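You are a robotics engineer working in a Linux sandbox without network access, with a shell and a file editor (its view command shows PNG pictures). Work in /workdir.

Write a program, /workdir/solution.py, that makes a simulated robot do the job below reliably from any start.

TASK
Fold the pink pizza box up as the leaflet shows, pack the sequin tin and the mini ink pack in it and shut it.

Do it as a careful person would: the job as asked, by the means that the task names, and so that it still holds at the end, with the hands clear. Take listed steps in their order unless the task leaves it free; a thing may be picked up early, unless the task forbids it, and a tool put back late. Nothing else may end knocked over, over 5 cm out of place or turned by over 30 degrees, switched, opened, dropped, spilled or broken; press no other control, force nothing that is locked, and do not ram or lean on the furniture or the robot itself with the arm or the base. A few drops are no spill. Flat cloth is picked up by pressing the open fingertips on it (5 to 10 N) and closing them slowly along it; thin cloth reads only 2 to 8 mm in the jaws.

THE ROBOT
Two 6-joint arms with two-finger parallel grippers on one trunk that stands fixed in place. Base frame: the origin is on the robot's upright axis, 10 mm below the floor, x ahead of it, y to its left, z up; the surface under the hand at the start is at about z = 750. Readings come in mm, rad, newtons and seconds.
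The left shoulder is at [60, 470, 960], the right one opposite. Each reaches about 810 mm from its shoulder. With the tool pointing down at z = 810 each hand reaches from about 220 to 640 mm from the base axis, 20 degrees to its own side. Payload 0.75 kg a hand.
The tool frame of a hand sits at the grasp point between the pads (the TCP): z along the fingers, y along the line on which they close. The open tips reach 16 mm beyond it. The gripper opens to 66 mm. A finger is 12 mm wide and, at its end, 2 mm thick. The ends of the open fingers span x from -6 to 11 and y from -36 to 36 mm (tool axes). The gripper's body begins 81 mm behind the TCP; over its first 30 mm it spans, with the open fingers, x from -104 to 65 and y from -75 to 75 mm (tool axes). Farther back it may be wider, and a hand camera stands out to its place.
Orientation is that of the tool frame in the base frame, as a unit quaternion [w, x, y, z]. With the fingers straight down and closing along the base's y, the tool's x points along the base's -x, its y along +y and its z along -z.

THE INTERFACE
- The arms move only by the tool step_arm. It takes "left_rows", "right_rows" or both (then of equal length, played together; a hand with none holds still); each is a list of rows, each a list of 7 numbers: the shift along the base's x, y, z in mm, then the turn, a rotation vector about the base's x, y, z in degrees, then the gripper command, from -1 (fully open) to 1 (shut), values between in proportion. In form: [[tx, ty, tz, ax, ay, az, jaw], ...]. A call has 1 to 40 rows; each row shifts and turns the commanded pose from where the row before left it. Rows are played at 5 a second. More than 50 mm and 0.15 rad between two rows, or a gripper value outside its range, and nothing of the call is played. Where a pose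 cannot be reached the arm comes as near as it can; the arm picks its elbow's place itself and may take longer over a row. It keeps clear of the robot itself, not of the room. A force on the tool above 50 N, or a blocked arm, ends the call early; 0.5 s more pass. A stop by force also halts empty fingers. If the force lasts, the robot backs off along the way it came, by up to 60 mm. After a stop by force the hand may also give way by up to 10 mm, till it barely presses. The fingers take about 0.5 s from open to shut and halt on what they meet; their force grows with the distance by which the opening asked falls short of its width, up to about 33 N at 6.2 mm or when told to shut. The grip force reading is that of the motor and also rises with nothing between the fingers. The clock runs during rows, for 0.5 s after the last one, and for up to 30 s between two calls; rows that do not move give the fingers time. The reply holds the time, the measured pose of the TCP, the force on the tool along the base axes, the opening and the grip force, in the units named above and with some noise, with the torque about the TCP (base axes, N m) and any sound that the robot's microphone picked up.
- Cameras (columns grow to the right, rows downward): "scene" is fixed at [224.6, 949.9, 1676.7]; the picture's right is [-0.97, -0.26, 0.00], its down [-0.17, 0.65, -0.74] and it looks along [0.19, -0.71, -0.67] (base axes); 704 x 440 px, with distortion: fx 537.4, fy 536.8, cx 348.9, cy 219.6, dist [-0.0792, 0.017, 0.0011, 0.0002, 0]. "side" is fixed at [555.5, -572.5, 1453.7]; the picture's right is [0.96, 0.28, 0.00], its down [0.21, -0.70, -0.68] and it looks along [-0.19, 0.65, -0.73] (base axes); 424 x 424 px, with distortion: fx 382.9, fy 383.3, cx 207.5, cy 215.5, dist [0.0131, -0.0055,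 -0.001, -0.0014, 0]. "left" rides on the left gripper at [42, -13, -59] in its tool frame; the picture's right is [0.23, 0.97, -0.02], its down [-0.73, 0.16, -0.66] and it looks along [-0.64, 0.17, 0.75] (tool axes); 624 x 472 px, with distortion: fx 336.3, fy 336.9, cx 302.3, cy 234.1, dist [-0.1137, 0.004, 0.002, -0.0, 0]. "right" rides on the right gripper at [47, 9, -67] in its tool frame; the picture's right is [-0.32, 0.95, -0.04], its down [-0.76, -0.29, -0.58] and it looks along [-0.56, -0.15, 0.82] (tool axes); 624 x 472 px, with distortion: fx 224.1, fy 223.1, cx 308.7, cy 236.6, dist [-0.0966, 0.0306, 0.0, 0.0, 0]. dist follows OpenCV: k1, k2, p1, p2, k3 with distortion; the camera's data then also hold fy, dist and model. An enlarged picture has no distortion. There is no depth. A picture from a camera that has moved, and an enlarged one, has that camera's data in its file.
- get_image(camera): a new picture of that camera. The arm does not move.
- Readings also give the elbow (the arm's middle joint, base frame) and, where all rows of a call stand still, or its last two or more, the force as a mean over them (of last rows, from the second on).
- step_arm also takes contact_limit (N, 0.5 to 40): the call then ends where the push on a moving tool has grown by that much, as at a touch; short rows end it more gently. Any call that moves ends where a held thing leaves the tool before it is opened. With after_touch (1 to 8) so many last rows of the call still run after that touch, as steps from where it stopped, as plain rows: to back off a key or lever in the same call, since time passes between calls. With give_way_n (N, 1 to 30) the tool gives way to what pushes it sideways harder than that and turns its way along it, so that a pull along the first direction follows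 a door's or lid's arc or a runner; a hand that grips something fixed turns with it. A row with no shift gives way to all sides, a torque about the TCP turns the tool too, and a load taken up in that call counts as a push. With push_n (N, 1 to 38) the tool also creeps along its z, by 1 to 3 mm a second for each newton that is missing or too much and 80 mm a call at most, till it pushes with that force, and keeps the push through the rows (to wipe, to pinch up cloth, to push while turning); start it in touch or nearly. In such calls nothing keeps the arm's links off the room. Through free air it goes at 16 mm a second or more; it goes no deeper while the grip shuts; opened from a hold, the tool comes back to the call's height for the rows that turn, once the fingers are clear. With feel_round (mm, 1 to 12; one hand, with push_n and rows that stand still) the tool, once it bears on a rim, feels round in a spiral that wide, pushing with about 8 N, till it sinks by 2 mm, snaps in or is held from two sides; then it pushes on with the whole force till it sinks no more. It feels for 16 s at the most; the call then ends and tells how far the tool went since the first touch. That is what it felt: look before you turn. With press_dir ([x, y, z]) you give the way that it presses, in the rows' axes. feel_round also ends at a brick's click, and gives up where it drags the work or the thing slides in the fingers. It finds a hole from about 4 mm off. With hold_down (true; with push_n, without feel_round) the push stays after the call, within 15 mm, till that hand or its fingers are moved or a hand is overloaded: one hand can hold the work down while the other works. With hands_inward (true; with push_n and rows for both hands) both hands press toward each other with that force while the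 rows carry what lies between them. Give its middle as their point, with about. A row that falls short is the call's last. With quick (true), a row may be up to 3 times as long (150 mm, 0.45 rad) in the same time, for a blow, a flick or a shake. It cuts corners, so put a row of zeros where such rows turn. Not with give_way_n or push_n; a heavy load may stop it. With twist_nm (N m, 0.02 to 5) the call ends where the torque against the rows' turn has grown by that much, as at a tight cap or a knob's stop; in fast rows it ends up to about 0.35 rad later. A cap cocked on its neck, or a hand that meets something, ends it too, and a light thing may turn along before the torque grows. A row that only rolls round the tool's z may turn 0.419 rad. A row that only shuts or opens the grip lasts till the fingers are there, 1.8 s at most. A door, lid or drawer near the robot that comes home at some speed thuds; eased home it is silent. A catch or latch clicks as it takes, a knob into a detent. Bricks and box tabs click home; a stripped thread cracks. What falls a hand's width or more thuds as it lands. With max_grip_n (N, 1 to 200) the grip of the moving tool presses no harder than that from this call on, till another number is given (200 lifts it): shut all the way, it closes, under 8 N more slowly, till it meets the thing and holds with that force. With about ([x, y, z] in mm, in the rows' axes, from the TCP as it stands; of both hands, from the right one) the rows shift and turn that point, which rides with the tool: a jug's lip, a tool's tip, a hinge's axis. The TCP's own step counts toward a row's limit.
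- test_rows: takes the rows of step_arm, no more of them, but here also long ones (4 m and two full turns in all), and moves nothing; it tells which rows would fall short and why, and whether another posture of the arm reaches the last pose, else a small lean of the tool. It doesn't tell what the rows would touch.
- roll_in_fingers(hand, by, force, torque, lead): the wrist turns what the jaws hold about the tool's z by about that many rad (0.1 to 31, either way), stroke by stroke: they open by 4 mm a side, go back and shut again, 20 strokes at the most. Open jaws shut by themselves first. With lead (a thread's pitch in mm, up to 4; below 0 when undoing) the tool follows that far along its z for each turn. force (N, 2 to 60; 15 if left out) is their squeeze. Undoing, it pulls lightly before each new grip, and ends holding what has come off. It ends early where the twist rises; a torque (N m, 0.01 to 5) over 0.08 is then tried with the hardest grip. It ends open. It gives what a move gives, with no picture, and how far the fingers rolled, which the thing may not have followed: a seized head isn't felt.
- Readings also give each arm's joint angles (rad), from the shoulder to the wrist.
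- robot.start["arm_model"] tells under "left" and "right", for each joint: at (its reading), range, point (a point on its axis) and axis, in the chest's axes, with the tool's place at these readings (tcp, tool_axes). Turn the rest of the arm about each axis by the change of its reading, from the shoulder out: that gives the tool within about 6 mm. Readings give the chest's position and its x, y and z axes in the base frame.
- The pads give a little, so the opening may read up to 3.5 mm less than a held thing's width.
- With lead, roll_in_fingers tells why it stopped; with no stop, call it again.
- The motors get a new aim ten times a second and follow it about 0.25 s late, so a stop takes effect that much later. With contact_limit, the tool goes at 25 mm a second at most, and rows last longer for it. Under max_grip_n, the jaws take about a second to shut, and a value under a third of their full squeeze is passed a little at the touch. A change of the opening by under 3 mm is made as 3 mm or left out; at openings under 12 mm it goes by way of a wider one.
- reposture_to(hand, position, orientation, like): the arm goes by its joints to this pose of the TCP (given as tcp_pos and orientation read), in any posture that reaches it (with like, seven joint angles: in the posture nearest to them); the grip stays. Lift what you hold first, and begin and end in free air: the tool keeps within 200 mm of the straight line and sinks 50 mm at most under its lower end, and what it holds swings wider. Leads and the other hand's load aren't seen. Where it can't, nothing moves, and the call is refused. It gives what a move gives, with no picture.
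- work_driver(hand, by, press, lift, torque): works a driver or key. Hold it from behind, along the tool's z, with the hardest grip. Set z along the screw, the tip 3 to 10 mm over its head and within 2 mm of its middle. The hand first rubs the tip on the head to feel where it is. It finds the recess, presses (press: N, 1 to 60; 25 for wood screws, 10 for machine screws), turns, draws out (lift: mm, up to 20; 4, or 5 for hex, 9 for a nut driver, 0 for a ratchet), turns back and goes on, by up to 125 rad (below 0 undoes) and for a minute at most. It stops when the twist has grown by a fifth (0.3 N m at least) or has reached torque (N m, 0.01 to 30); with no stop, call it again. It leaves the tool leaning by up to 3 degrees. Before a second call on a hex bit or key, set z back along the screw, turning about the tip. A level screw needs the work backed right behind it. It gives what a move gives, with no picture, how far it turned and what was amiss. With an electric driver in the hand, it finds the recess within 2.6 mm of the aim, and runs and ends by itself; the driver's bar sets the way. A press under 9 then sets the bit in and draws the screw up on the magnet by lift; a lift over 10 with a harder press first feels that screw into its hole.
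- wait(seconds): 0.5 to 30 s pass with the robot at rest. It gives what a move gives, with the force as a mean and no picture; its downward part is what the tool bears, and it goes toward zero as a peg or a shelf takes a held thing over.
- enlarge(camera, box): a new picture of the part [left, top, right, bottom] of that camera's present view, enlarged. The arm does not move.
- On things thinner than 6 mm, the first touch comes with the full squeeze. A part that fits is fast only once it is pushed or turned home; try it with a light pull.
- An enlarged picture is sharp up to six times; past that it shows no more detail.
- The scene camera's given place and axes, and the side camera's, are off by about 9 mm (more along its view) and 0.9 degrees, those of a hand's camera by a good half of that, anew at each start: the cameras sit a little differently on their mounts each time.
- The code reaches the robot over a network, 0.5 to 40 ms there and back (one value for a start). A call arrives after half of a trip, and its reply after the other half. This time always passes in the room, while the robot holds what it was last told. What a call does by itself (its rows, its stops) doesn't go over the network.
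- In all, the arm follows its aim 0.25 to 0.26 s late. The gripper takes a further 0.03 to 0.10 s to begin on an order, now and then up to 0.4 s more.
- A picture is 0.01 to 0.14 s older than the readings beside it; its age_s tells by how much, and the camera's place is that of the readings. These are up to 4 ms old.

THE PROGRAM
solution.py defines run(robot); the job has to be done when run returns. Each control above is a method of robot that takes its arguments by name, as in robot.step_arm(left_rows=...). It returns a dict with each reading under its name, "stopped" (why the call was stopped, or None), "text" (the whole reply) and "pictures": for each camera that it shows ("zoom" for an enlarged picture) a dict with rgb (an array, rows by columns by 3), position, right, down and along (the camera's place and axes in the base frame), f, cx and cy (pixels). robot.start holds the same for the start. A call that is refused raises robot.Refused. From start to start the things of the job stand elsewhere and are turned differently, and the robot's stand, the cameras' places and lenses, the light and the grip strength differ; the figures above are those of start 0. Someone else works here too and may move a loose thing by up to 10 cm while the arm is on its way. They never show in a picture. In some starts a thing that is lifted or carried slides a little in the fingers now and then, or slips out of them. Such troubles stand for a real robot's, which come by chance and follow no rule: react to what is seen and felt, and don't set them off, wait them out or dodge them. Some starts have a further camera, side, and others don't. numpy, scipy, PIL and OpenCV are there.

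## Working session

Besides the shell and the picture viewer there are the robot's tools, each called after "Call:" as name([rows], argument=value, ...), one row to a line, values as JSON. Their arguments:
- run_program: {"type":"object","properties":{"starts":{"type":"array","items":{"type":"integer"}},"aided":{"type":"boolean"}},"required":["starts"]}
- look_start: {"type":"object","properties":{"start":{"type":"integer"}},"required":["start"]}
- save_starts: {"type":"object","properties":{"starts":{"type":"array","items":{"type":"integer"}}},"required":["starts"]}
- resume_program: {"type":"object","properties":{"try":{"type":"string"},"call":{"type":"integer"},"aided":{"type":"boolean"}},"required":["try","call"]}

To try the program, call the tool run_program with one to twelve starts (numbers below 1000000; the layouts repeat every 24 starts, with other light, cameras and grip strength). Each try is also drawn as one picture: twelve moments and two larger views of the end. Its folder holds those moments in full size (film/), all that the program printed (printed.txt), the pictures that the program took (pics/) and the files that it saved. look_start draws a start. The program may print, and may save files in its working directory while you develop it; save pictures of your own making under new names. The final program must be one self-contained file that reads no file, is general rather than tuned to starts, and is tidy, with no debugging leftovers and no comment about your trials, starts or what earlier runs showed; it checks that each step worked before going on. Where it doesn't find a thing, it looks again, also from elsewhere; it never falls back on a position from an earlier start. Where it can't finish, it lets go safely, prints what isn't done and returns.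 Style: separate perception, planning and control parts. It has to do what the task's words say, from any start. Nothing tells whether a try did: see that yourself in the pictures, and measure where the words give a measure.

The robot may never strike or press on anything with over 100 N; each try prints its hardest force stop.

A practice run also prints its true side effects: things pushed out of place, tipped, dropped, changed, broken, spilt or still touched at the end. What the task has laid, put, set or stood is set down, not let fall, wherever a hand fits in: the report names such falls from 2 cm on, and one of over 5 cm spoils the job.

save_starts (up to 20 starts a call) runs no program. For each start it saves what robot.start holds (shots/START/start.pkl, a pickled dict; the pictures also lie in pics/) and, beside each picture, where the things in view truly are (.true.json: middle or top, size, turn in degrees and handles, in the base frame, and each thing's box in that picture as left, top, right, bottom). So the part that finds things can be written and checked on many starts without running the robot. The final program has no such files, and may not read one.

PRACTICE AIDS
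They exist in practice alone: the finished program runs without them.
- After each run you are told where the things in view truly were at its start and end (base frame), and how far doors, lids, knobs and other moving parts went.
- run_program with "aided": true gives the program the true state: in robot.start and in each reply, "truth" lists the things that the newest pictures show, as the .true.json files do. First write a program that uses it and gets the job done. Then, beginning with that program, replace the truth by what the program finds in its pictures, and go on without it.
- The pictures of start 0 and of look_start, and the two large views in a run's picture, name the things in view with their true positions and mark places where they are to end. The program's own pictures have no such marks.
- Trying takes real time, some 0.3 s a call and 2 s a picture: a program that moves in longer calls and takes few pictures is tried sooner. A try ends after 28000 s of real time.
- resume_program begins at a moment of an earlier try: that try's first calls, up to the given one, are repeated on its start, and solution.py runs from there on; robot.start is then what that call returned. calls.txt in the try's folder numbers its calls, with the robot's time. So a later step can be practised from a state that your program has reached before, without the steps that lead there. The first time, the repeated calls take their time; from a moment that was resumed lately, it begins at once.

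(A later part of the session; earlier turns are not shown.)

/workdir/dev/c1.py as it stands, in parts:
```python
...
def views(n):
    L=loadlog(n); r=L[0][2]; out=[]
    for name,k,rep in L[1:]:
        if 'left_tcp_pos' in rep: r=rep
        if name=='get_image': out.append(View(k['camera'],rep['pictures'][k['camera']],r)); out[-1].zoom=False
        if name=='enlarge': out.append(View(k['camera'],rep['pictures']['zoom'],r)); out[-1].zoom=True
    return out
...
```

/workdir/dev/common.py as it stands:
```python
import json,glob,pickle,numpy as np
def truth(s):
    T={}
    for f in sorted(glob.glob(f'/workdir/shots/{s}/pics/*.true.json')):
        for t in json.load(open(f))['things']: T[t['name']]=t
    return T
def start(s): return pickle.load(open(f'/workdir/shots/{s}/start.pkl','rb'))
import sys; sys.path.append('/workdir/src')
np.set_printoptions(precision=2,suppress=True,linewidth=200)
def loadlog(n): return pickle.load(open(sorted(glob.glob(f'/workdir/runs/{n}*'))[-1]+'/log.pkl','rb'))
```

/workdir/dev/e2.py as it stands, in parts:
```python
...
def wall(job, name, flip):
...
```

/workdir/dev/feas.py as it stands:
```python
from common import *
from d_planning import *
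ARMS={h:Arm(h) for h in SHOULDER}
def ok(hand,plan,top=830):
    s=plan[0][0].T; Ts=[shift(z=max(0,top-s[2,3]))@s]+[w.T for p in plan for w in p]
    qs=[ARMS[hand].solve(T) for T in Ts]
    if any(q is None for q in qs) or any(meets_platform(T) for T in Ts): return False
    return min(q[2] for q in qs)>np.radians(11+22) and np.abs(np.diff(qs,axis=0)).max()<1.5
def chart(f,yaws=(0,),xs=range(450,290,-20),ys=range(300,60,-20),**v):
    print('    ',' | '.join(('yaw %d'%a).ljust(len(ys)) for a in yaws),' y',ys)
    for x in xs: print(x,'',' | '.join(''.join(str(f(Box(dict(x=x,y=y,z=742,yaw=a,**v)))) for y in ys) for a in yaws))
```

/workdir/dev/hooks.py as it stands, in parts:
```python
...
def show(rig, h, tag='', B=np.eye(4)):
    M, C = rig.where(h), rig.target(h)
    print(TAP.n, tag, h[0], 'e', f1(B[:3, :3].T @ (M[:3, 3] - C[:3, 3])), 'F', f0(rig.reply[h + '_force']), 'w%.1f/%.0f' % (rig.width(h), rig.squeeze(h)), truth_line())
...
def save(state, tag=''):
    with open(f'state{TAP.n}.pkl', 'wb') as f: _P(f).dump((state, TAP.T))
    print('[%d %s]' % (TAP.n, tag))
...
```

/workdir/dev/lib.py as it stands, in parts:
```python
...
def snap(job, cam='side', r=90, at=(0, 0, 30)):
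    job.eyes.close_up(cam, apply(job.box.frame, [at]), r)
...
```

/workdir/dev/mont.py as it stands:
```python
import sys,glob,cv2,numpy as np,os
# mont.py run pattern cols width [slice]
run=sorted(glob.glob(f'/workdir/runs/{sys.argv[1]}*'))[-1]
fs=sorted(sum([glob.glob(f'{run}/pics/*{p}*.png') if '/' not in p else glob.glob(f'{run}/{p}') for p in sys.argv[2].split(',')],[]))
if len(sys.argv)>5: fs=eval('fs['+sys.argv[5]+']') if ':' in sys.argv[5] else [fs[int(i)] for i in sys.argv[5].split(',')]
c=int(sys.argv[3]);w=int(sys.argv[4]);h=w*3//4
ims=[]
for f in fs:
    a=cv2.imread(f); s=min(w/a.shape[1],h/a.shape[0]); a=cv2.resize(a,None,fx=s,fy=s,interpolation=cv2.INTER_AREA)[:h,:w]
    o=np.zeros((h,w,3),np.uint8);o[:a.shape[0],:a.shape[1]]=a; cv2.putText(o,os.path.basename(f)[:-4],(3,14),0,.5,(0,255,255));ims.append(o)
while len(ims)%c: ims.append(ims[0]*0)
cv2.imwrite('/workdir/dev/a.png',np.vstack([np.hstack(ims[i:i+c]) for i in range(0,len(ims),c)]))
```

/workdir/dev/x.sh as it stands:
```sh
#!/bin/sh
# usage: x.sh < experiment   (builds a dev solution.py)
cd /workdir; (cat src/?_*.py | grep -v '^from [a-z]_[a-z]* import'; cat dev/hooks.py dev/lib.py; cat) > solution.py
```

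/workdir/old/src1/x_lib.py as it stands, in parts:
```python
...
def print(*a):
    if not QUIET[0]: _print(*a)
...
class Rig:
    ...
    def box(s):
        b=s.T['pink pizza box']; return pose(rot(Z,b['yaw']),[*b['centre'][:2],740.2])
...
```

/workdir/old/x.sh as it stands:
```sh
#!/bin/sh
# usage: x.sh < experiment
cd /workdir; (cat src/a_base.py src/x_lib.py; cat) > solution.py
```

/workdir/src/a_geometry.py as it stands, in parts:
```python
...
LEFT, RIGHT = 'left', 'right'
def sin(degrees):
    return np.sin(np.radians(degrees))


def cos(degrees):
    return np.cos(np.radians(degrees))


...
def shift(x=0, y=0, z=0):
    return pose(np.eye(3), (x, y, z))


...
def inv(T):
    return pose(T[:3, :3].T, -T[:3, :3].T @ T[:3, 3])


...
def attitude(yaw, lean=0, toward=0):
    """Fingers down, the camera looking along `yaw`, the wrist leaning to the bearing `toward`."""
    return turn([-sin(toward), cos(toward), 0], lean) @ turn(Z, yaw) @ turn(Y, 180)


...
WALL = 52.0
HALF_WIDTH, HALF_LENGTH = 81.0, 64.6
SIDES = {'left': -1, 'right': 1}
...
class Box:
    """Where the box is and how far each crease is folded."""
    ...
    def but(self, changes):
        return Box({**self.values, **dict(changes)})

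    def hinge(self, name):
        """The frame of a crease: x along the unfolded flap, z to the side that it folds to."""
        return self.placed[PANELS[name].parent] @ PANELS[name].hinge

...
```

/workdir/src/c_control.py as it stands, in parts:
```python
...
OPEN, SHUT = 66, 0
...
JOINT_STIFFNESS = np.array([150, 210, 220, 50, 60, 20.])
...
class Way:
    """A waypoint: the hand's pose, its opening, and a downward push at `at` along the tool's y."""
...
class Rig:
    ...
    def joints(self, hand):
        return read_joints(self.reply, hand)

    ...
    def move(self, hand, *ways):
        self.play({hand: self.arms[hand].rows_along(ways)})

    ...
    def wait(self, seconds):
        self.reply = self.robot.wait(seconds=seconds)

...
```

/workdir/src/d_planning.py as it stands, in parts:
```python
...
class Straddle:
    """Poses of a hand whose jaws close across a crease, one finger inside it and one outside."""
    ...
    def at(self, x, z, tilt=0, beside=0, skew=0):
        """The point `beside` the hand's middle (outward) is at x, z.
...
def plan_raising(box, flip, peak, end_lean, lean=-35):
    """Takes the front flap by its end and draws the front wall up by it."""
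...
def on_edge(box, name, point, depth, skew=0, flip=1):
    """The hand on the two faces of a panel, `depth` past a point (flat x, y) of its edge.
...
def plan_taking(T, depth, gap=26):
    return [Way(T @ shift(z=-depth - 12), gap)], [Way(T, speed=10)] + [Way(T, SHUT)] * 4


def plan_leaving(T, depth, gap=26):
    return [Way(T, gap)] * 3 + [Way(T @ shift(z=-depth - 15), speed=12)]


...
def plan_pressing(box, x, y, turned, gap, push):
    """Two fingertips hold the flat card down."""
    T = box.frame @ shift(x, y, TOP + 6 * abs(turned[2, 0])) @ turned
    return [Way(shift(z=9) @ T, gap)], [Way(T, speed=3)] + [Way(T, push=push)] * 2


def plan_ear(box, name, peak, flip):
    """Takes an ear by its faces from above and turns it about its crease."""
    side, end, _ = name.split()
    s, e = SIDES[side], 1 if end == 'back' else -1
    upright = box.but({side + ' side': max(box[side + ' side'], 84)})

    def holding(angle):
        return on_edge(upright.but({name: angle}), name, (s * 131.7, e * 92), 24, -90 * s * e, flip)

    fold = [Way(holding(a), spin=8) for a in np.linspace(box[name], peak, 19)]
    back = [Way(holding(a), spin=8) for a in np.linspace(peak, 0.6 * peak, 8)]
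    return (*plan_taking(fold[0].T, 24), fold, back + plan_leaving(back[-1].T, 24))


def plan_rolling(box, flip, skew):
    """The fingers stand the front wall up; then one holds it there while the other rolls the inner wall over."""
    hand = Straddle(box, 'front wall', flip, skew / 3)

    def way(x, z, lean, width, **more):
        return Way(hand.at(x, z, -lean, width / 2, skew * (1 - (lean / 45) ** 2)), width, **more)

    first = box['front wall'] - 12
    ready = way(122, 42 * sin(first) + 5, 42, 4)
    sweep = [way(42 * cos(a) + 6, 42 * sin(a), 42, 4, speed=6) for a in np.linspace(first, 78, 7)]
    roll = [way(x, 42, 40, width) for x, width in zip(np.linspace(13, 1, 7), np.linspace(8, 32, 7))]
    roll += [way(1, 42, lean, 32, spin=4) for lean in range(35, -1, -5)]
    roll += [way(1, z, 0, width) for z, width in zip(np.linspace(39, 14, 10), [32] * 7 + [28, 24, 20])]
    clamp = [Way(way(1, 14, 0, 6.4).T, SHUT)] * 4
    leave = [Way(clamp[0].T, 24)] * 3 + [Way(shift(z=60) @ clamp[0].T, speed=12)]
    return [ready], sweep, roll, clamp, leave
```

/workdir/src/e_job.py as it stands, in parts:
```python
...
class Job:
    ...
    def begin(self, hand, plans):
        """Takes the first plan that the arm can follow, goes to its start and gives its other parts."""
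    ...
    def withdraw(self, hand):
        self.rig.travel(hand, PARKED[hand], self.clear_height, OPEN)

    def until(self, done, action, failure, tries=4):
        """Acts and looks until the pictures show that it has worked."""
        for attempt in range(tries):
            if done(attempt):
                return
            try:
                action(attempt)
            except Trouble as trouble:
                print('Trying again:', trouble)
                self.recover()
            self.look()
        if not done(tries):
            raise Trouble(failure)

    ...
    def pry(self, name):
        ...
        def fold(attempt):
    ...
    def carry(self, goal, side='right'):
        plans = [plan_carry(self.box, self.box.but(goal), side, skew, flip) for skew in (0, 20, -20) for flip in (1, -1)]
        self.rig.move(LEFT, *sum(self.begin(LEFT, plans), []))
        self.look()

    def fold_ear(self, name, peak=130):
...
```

View /workdir/dev/a.png

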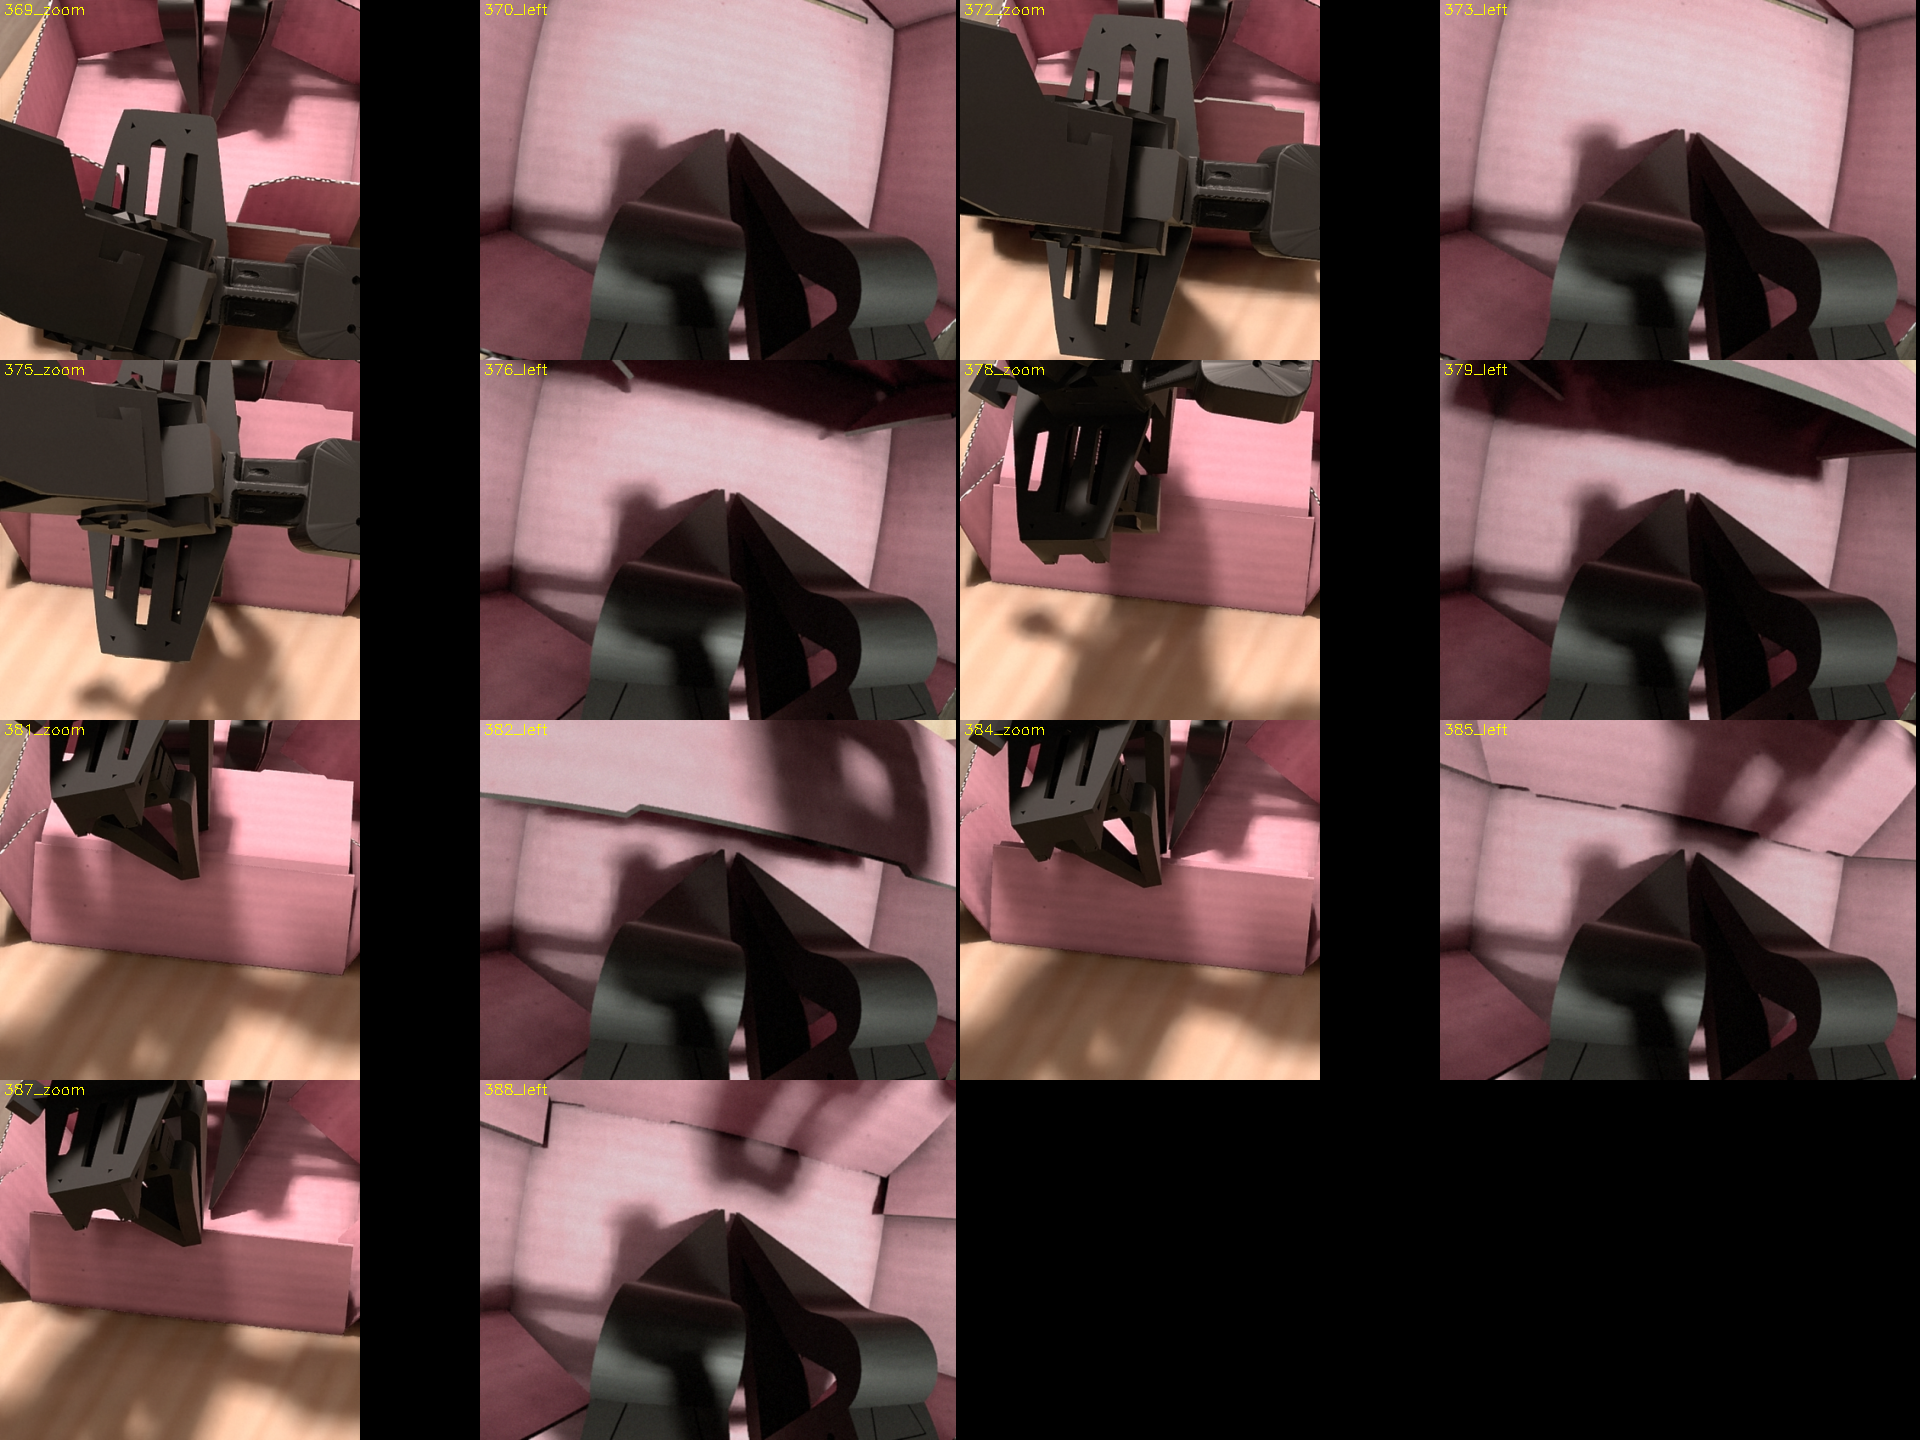

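```bash
cd /workdir
python3 - <<'E'
p='src/d_planning.py'; s=open(p).read()
s+='''

def plan_steadying(box, side, y, skew, flip, angle=90.5, push=6, depth=26):
    """Holds a side wall upright, and the box down by it."""
    name = side + ' side'
    start, end = (on_edge(b, name, (SIDES[side] * (HALF_WIDTH + WALL), y), depth, skew * SIDES[side], flip)
                  for b in (box, box.but({name: angle})))
    ready, take = plan_taking(start, depth)
    return ready, take + [Way(end, speed=3), Way(end, push=push)], plan_leaving(end, depth)
'''
open(p,'w').write(s)
E
cat > dev/e3.py <<'E'
RESUME=('045',311)
def main(robot):
    job = begin(robot); rig = job.rig
    job.withdraw(RIGHT); job.look()
    hold, off = job.begin(LEFT, [plan_steadying(job.box, 'right', 28, 30, f) for f in (1, -1)]); rig.move(LEFT, *hold); show(rig, LEFT, 'hold')
    H = job.box.hinge('front wall')
    sweep, roll, clamp, leave = job.begin(RIGHT, [plan_rolling(job.box, f, k) for k in (20, 30) for f in (1, -1)])
    for part in (sweep, roll[:7], roll[7:11], roll[11:15], roll[15:], clamp):
        rig.move(RIGHT, *part); show(rig, RIGHT, '', H); snap(job, 'side', 90, (0, -65, 40)); snap(job, 'scene', 70, (0, -65, 40))
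    save(job)
    rig.move(RIGHT, *leave); job.withdraw(RIGHT); rig.move(LEFT, *off); job.look(); save(job)
E
dev/x.sh < dev/e3.py; cd dev; python3 - <<'E'
from feas import *
b=Box({'x':365,'y':125,'z':750,'yaw':8,'right side':78})
for f in (1,-1):
    p=plan_steadying(b,'right',28,30,f); print(f,ok(LEFT,p),(inv(b.frame)@p[1][-1].T)[:3])
E
```

```text
1 True [[-0.   -1.    0.01 80.74]
 [-0.87  0.   -0.5  15.  ]
 [ 0.5  -0.01 -0.87 29.48]]
-1 True [[ 0.    1.    0.01 80.74]
 [ 0.87  0.   -0.5  15.  ]
 [-0.5   0.01 -0.87 29.48]]
```

Call:
resume_program(try="045_start0", call=311, aided=true)

```text
start 0: the program ran to its end; ended at 779 s after 40 calls; force stops 0; side effects: none; picture: runs/046_start0/film.png
truly, at the start (base frame, mm): pink pizza box middle [417.0, 109.0, 750.0], turned -2.0 degrees; sequin tin middle [489.0, -254.0, 766.0], turned -36.0 degrees; pink pizza box inside top [417.0, 110.0, 751.0], turned -2.0 degrees; mini ink pack middle [420.0, -230.0, 766.0], turned -120.0 degrees; pink pizza box left side middle [310.0, 112.0, 750.0], turned to -0.0 degrees (shut 90.0, open 0.0); pink pizza box left back ear middle [314.0, 202.0, 750.0], turned to 0.0 degrees (shut 90.0, open 0.0); small project board middle [444.0, -245.0, 753.0], turned 44.0 degrees; pink pizza box inner wall middle [412.0, -38.0, 750.0], turned to 0.0 degrees (shut 90.0, open 0.0); pink pizza box back wall middle [420.0, 199.0, 750.0], turned to -0.0 degrees (shut 90.0, open 0.0); pink pizza box left front ear middle [308.0, 21.0, 750.0], turned to -0.0 degrees (shut 90.0, open 0.0); pink pizza box wall top middle [413.0, -10.0, 750.0], turned to -0.0 degrees (shut 90.0, open 0.0); pink pizza box left lid wing middle [326.0, 293.0, 750.0], turned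 to 0.0 degrees (shut 90.0, open 0.0); pink pizza box front wall middle [414.0, 18.0, 750.0], turned to -0.0 degrees (shut 90.0, open 0.0); pink pizza box lid middle [423.0, 286.0, 750.0], turned to 0.0 degrees (shut 90.0, open 0.0); pink pizza box right side middle [524.0, 105.0, 750.0], turned to -0.0 degrees (shut 90.0, open 0.0); pink pizza box right back ear middle [527.0, 195.0, 750.0], turned to 0.0 degrees (shut 90.0, open 0.0)
truly, at the end (base frame, mm): pink pizza box middle [365.0, 138.0, 751.0], turned 7.0 degrees; sequin tin middle [489.0, -254.0, 766.0], turned -36.0 degrees; pink pizza box inside top [364.0, 139.0, 752.0], turned 7.0 degrees; mini ink pack middle [420.0, -230.0, 766.0], turned -120.0 degrees; small project board middle [444.0, -245.0, 753.0], turned 44.0 degrees; pink pizza box right back ear middle [414.0, 214.0, 781.0], turned to 75.9 degrees (shut 90.0, open 0.0); pink pizza box lid middle [342.0, 314.0, 750.0], turned to 0.0 degrees (shut 90.0, open 0.0); purple dotty washi roll middle [315.0, -468.0, 756.0], turned -100.0 degrees; pink pizza box lid flap middle [332.0, 396.0, 751.0], turned to 0.1 degrees (shut 90.0, open 0.0); pink pizza box left back ear middle [298.0, 199.0, 780.0], turned to 76.7 degrees (shut 90.0, open 0.0); pink pizza box right lid wing middle [438.0, 330.0, 751.0], turned to 0.5 degrees (shut 90.0, open 0.0); pink pizza box back wall middle [353.0, 228.0, 751.0], turned to -0.0 degrees (shut 90.0, open 0.0); pink pizza box left lid wing middle [246.0, 305.0, 751.0], turned to 0.4 degrees (shut 90.0, open 0.0); teal dotty washi roll middle [418.0, -487.0, 756.0], turned -139.0 degrees; pink pizza box right side middle [449.0, 148.0, 776.0], turned to 80.0 degrees (shut 90.0, open 0.0); pink pizza box inner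 wall middle [376.0, 48.0, 820.0], turned to 6.4 degrees (shut 90.0, open 0.0)
truly, parts that move: pink pizza box left side turns from 90 (shut) to 0 (open) degrees: -0 at the start, -0 to 88.9 on the way, 81.5 at the end; pink pizza box left back ear turns from 90 (shut) to 0 (open) degrees: 0 at the start, 0 to 76.8 on the way, 76.7 at the end; pink pizza box inner wall turns from 90 (shut) to 0 (open) degrees: 0 at the start, -18 to 21.9 on the way, 6.4 at the end; pink pizza box back wall turns from 90 (shut) to 0 (open) degrees: -0 at the start, -0 to -0 on the way, -0 at the end; pink pizza box left front ear turns from 90 (shut) to 0 (open) degrees: -0 at the start, -0 to 106.4 on the way, 81 at the end; pink pizza box wall top turns from 90 (shut) to 0 (open) degrees: -0 at the start, -2.1 to 85.7 on the way, 46.5 at the end; pink pizza box left lid wing turns from 90 (shut) to 0 (open) degrees: 0 at the start, 0 to 0.4 on the way, 0.4 at the end; pink pizza box front wall turns from 90 (shut) to 0 (open) degrees: -0 at the start, -0.2 to 91.6 on the way, 50.6 at the end
    box 363 127 751 8 0 FW28 IW16 LS78 LFE77 LBE77 RS77 RFE77 RBE76
321 hold l e 3.4 0.3 3.7 F 8 -3 17 w0.9/33 box 365 125 750 8 0 FW10 IW16 LS78 LFE77 LBE77 RS89 RFE76 RBE76
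324  r e -0.3 5.0 11.4 F -6 -13 13 w3.7/2 box 367 132 750 7 0 FW74 WT-2 LS74 LFE85 LBE77 RS89 RFE89 RBE76
327  r e 12.1 4.4 -4.0 F -17 -33 11 w29.9/0 box 367 136 750 5 0 FW92 WT16 IW-18 LS74 LFE95 LBE77 RS90 RFE138 RBE76
330  r e 4.1 8.1 4.7 F -9 -20 7 w31.1/0 box 367 137 750 5 0 FW91 WT68 IW18 LS86 LFE106 LBE77 RS90 RFE116 RBE76
333  r e 4.5 9.5 14.7 F -11 -26 13 w30.1/0 box 368 137 750 5 0 FW91 WT70 IW20 LS87 LFE106 LBE77 RS91 RFE113 RBE76
336  r e -8.4 11.0 40.9 F 4 12 15 w19.7/0 box 368 137 750 5 0 FW91 WT73 IW22 LS88 LFE106 LBE77 RS91 RFE104 RBE76
339  r e -11.0 10.9 42.3 F 4 12 12 w0.0/26 box 368 137 750 5 0 FW89 WT86 IW6 LS89 LFE91 LBE77 RS91 RFE90 RBE76
[341 ]
    box 365 138 751 7 0 FW51 WT46 IW6 LS82 LFE81 LBE77 RS80 RFE80 RBE76
[351 ]
```

```bash
cd /workdir && python3 dev/mont.py 046 'zoom' 4 480 2:14 
```

```text
(no output)
```

View /workdir/dev/a.png

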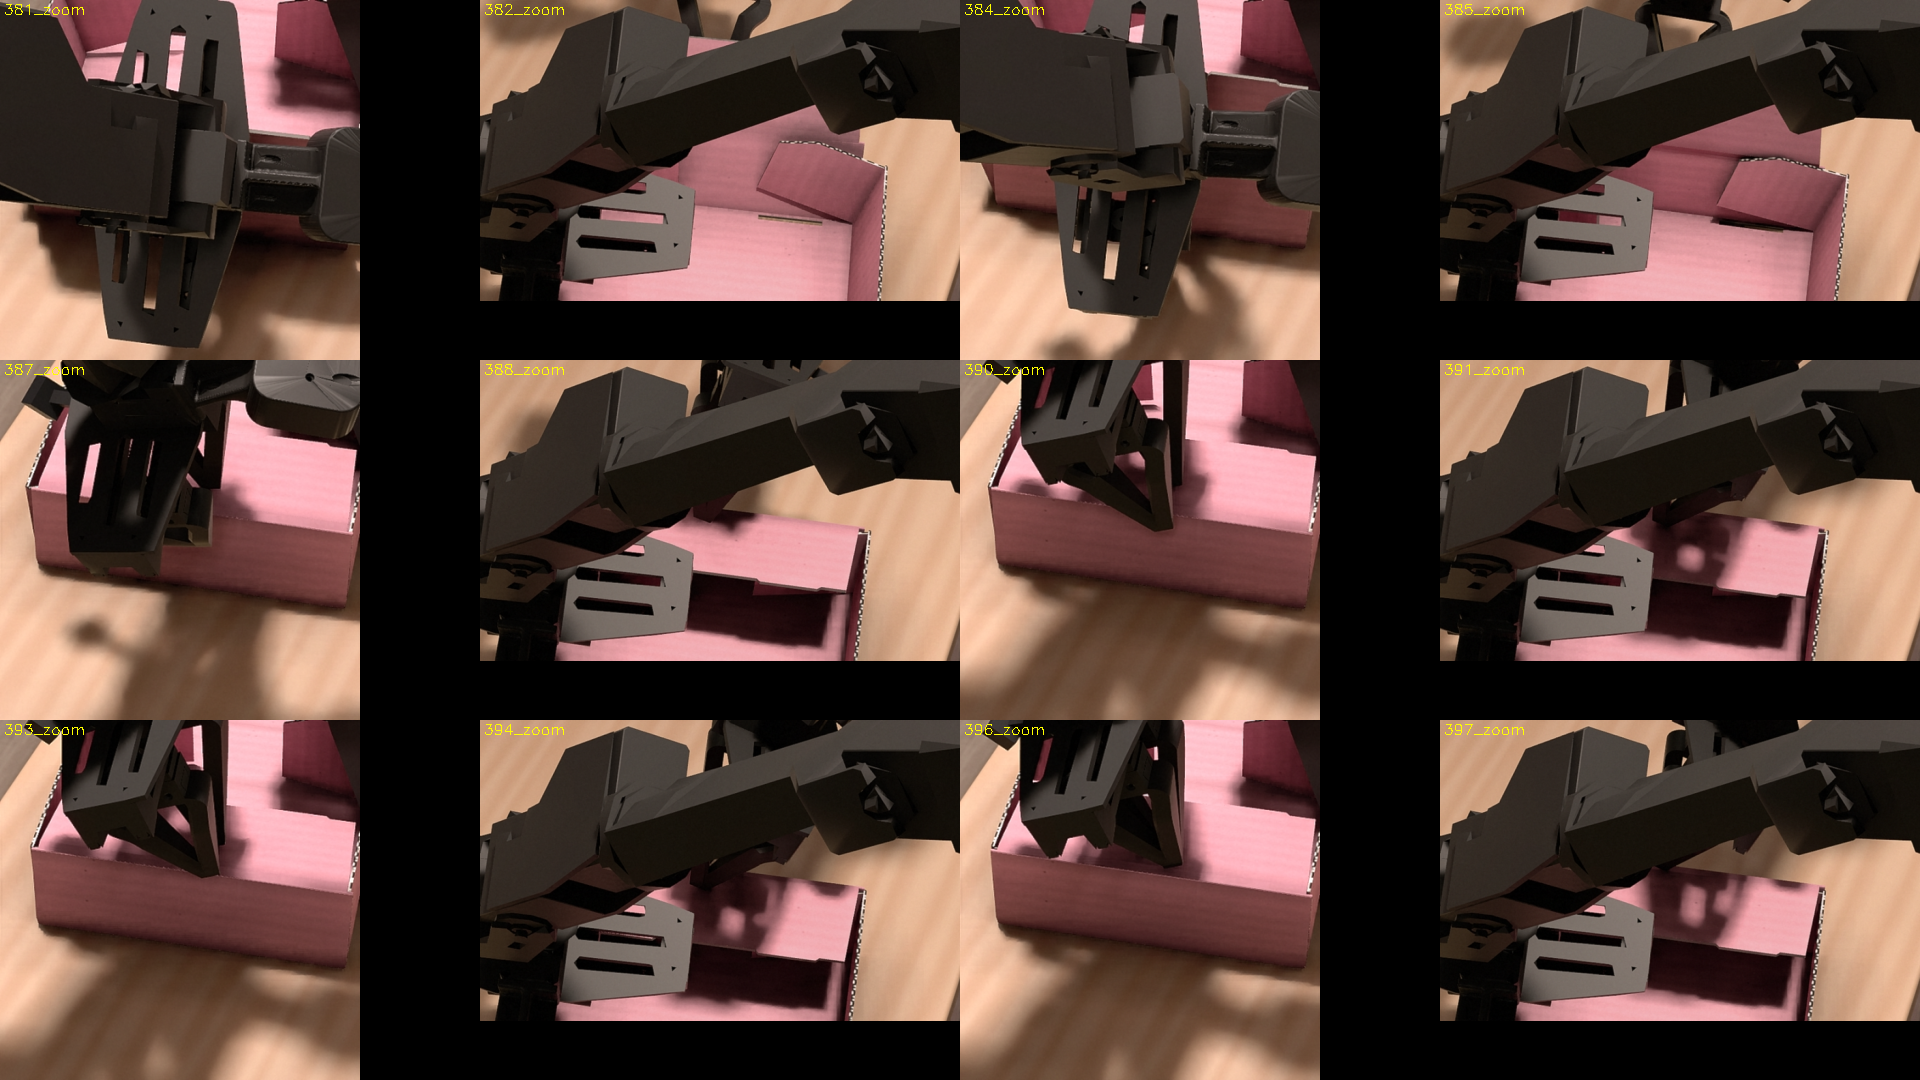

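```bash
cd /workdir && python3 - <<'E'
import sys; sys.path.append('dev')
from common import *
L=loadlog('046')
for i,(n,k,r) in enumerate(L[:20]):
    T={t['name'].replace('pink pizza box ',''):t for t in r.get('truth',[])}
    print(311+i,n,{h[0]:len(v) for h,v in k.items() if 'rows' in h},r.get('left_tcp_pos'),r.get('right_tcp_pos'),[T[x]['now'] if x in T else None for x in ('front wall','wall top','inner wall','right front ear','right side')],list(r.get('pictures',{})))
E
ls runs/046*/film; python3 dev/mont.py 046 'film/*' 3 640 2:8
```

```text
311 start {} [355.4, 145.6, 764.9] [390.3, -32.2, 854.6] [28.7, -0.4, 16.2, 77.2, 77.1] []
312 step_arm {'r': 12} [355.4, 145.6, 764.9] [328.2, -261.0, 1008.0] [28.7, -0.4, 16.2, 77.2, 77.1] []
313 step_arm {'l': 5} [356.0, 147.4, 845.1] [328.1, -261.9, 1008.4] [28.2, -0.4, 16.2, 77.2, 77.1] []
314 step_arm {'l': 36} [359.8, 338.2, 1066.2] [328.0, -261.9, 1008.4] [None, None, 16.2, None, 77.1] []
315 step_arm {'l': 2} [359.9, 338.5, 1067.3] [328.0, -261.9, 1008.4] [None, None, 16.2, None, 77.1] []
316 get_image {} None None [None, None, 16.2, None, 77.1] ['left']
317 enlarge {} None None [None, None, 16.2, None, 77.1] ['zoom']
318 enlarge {} None None [None, None, 16.2, None, 77.1] ['zoom']
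319 step_arm {'l': 28} [450.5, 181.6, 847.8] [328.0, -261.9, 1008.4] [28.2, -0.4, 16.2, 77.2, 77.1] []
320 step_arm {'l': 4} [449.4, 181.6, 819.2] [328.0, -261.9, 1008.4] [28.2, -0.4, 16.2, 77.2, 77.1] []
321 step_arm {'l': 12} [438.5, 159.1, 793.8] [328.0, -261.9, 1008.4] [9.6, -0.4, 16.2, 75.5, 89.3] []
322 step_arm {'r': 18} [438.3, 159.0, 793.8] [400.8, -69.6, 852.6] [8.9, -0.4, 16.2, 76.0, 89.6] []
323 step_arm {'r': 6} [438.3, 158.9, 793.8] [400.0, -69.1, 784.3] [8.8, -0.4, 16.2, 76.1, 89.6] []
324 step_arm {'r': 25} [440.4, 165.1, 793.8] [390.4, 38.7, 820.4] [74.5, -2.1, 0.0, 88.8, 89.4] []
325 enlarge {} None None [74.5, -2.1, 0.0, 88.8, 89.5] ['zoom']
326 enlarge {} None None [74.5, -2.1, 0.0, 88.8, 89.5] ['zoom']
327 step_arm {'r': 7} [441.3, 166.4, 793.6] [387.2, 52.4, 816.0] [91.6, 16.3, -18.0, 138.4, 90.0] []
328 enlarge {} None None [91.6, 16.3, -18.0, 138.4, 90.0] ['zoom']
329 enlarge {} None None [91.6, 16.4, -18.0, 140.8, 90.0] ['zoom']
330 step_arm {'r': 8} [441.3, 166.5, 793.7] [380.7, 69.2, 821.1] [91.2, 67.5, 17.6, 116.5, 90.4] []
00_674s.png
01_674s.png
02_711s.png
03_711s.png
04_711s.png
05_711s.png
06_750s.png
07_750s.png
08_750s.png
09_750s.png
10_779s.png
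11_779s.png
```

View /workdir/dev/a.png

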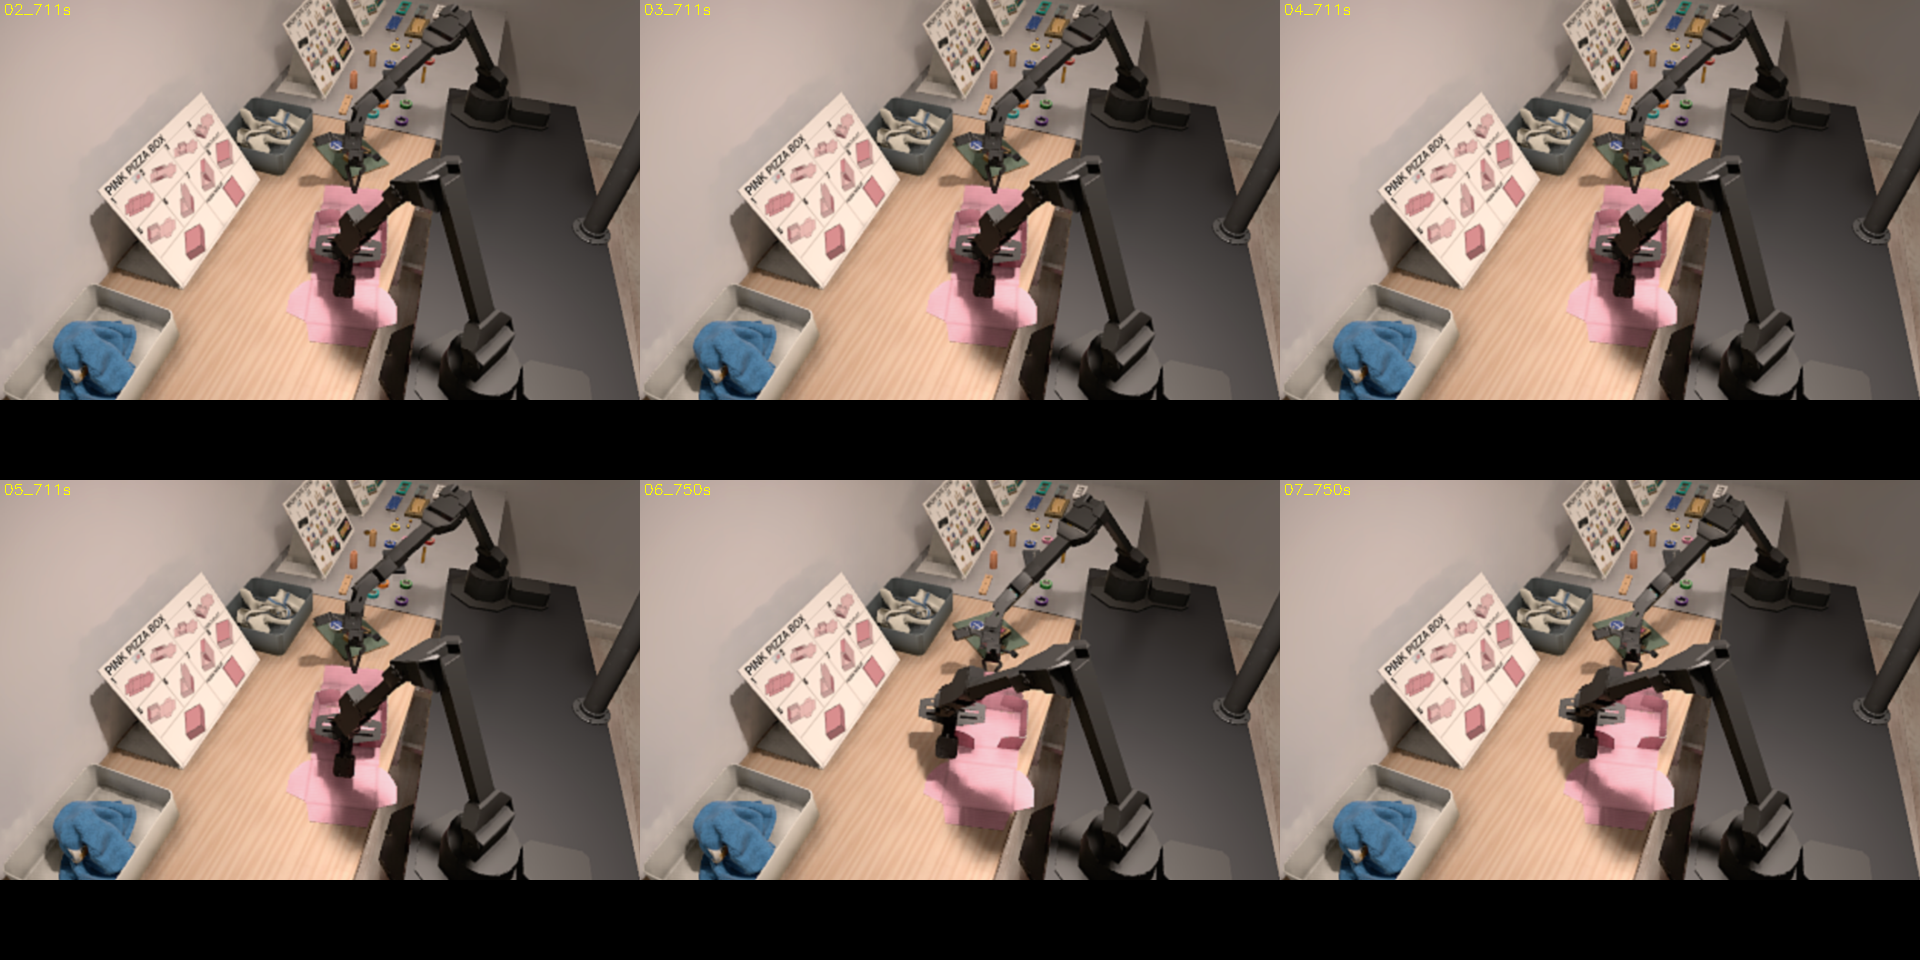

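```bash
cd /workdir
python3 - <<'E'
p='src/d_planning.py'; s=open(p).read()
a=s.index('def plan_rolling'); b=s.index('def plan_steadying')
s=s[:a]+'''def plan_rolling(box, flip, skew, lever=42):
    """One finger pushes the front flap up and rolls it over; the other backs the front wall."""
    hand = Straddle(box, 'front wall', flip, skew / 3)

    def way(x, z, lean, back=9, **more):
        width = np.clip((back - x) / cos(lean), 0, 48) if x < 0 else 48
        return Way(hand.at(x, z, -lean, -width / 2, skew * (1 - (lean / 45) ** 2)), width, **more)

    first = box['front wall']
    ready = way(112, 90 * sin(first), 42)
    sweep = [way(90 * cos(a), 90 * sin(a), 42, speed=6) for a in np.linspace(first, 88, 7)]
    roll = []
    for angle in range(20, 166, 8):
        x, z = -(lever + angle / 60) * sin(angle) - angle / 36, WALL + lever * cos(angle)
        lean = np.interp(angle, (50, 90, 140), (42, 22, 0))
        roll.append(way(x, z, lean, np.interp(angle, (40, 70, 120), (30, 7, 4)), speed=4))
    clamp = [Way(way(-5.6, WALL - lever, 0, 0.8).T, SHUT)] * 4
    leave = [Way(clamp[0].T, 24)] * 3 + [Way(shift(z=60) @ clamp[0].T, speed=12)]
    return [ready], sweep, roll, clamp, leave


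'''+s[b:]
s=s.replace("(s * 131.7, e * 92), 24","(s * 131.7, e * 98), 22").replace("return (*plan_taking(fold[0].T, 24), fold, back + plan_leaving(back[-1].T, 24))","return (*plan_taking(fold[0].T, 22), fold, back + plan_leaving(back[-1].T, 22))")
open(p,'w').write(s)
p='src/c_control.py'; s=open(p).read()
s+='''
    def follow(self, hand, ways, force=12):
        """Goes from waypoint to waypoint, and makes up for the give of the arm up to about this force."""
        arm = self.arms[hand]
        limit = force * np.array([0.6, 0.6, 0.4, 0.2, 0.2, 0.03]) / JOINT_STIFFNESS
        for way in ways:
            self.move(hand, way)
            arm.trim = np.clip(arm.trim + 0.6 * (arm.aim - self.joints(hand)), -limit, limit)
'''
open(p,'w').write(s)
E
cat > dev/e3.py <<'E'
RESUME=('041',273)
def main(robot):
    job = begin(robot); rig = job.rig
    for n in ('right front ear', 'left front ear', 'right back ear', 'left back ear'): job.fold_ear(n, 147)
    job.withdraw(RIGHT); job.look(); save(job)
    job.pry('inner wall'); job.look()
    press, = job.begin(LEFT, [plan_pressing(job.box, 0, 15, attitude(90, 38, 90), 4, 14)]); rig.move(LEFT, *press)
    lift, back = job.begin(RIGHT, [plan_raising(job.box, f, 65, -38) for f in (1, -1)])
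    rig.move(RIGHT, *lift); rig.wait(10); show(rig, RIGHT, 'up'); rig.move(RIGHT, *back); job.withdraw(RIGHT); job.look()
    job.carry({'x': 365, 'y': 120, 'yaw': 8}); save(job)
    hold, off = job.begin(LEFT, [plan_steadying(job.box, 'right', 28, 30, f) for f in (1, -1)]); rig.move(LEFT, *hold); show(rig, LEFT, 'hold')
    H = job.box.hinge('front wall')
    sweep, roll, clamp, leave = job.begin(RIGHT, [plan_rolling(job.box, f, k) for k in (20, 30) for f in (1, -1)])
    rig.move(RIGHT, *sweep); show(rig, RIGHT, '', H)
    for i in range(0, len(roll), 2):
        rig.follow(RIGHT, roll[i:i + 2]); show(rig, RIGHT, '', H)
    rig.move(RIGHT, *clamp); show(rig, RIGHT, '', H); snap(job, 'side', 90, (0, -65, 40)); snap(job, 'scene', 70, (0, -65, 40))
    save(job); rig.arms[RIGHT].trim *= 0
    rig.move(RIGHT, *leave); job.withdraw(RIGHT); rig.move(LEFT, *off); job.look(); save(job)
E
dev/x.sh < dev/e3.py; cd dev; python3 - <<'E'
from feas import *
chart(lambda b:next((k//10 for k in (0,10,20,30,40) if ok(RIGHT,plan_rolling(b,-1,k))),'.'),(-10,0,10,20),**{'front wall':28})
chart(lambda b:'.#'[any(ok(RIGHT,plan_raising(b,f,65,-38)) for f in (1,-1))],(-10,0,10,20),**{'inner wall':17})
E
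```

```text
     yaw -10      | yaw 0        | yaw 10       | yaw 20        y range(300, 60, -20)
450  ...........3 | ..........42 | .........432 | ..........32
430  ...........2 | ..........32 | .........332 | .........332
410  ..........31 | .........421 | ........4321 | ........4321
390  ..........20 | .........321 | ........4221 | .......43221
370  .........310 | ........4210 | ........3210 | .......43211
350  .........200 | ........3210 | .......43210 | .......32210
330  .........100 | ........3100 | .......32100 | ......432110
310  .........000 | ........2100 | .......32100 | ......432100
     yaw -10      | yaw 0        | yaw 10       | yaw 20        y range(300, 60, -20)
450  ...######### | ....######## | .......##### | ..........##
430  ..########## | ....######## | ......###### | ........####
410  ..########## | ...######### | .....####### | .......#####
390  .########### | ..########## | ....######## | ......######
370  .########### | ..########## | ...######### | .....#######
350  ############ | .########### | ..########## | ....########
330  ############ | ############ | ..########## | ....########
310  ############ | ############ | .########### | ...#########
```

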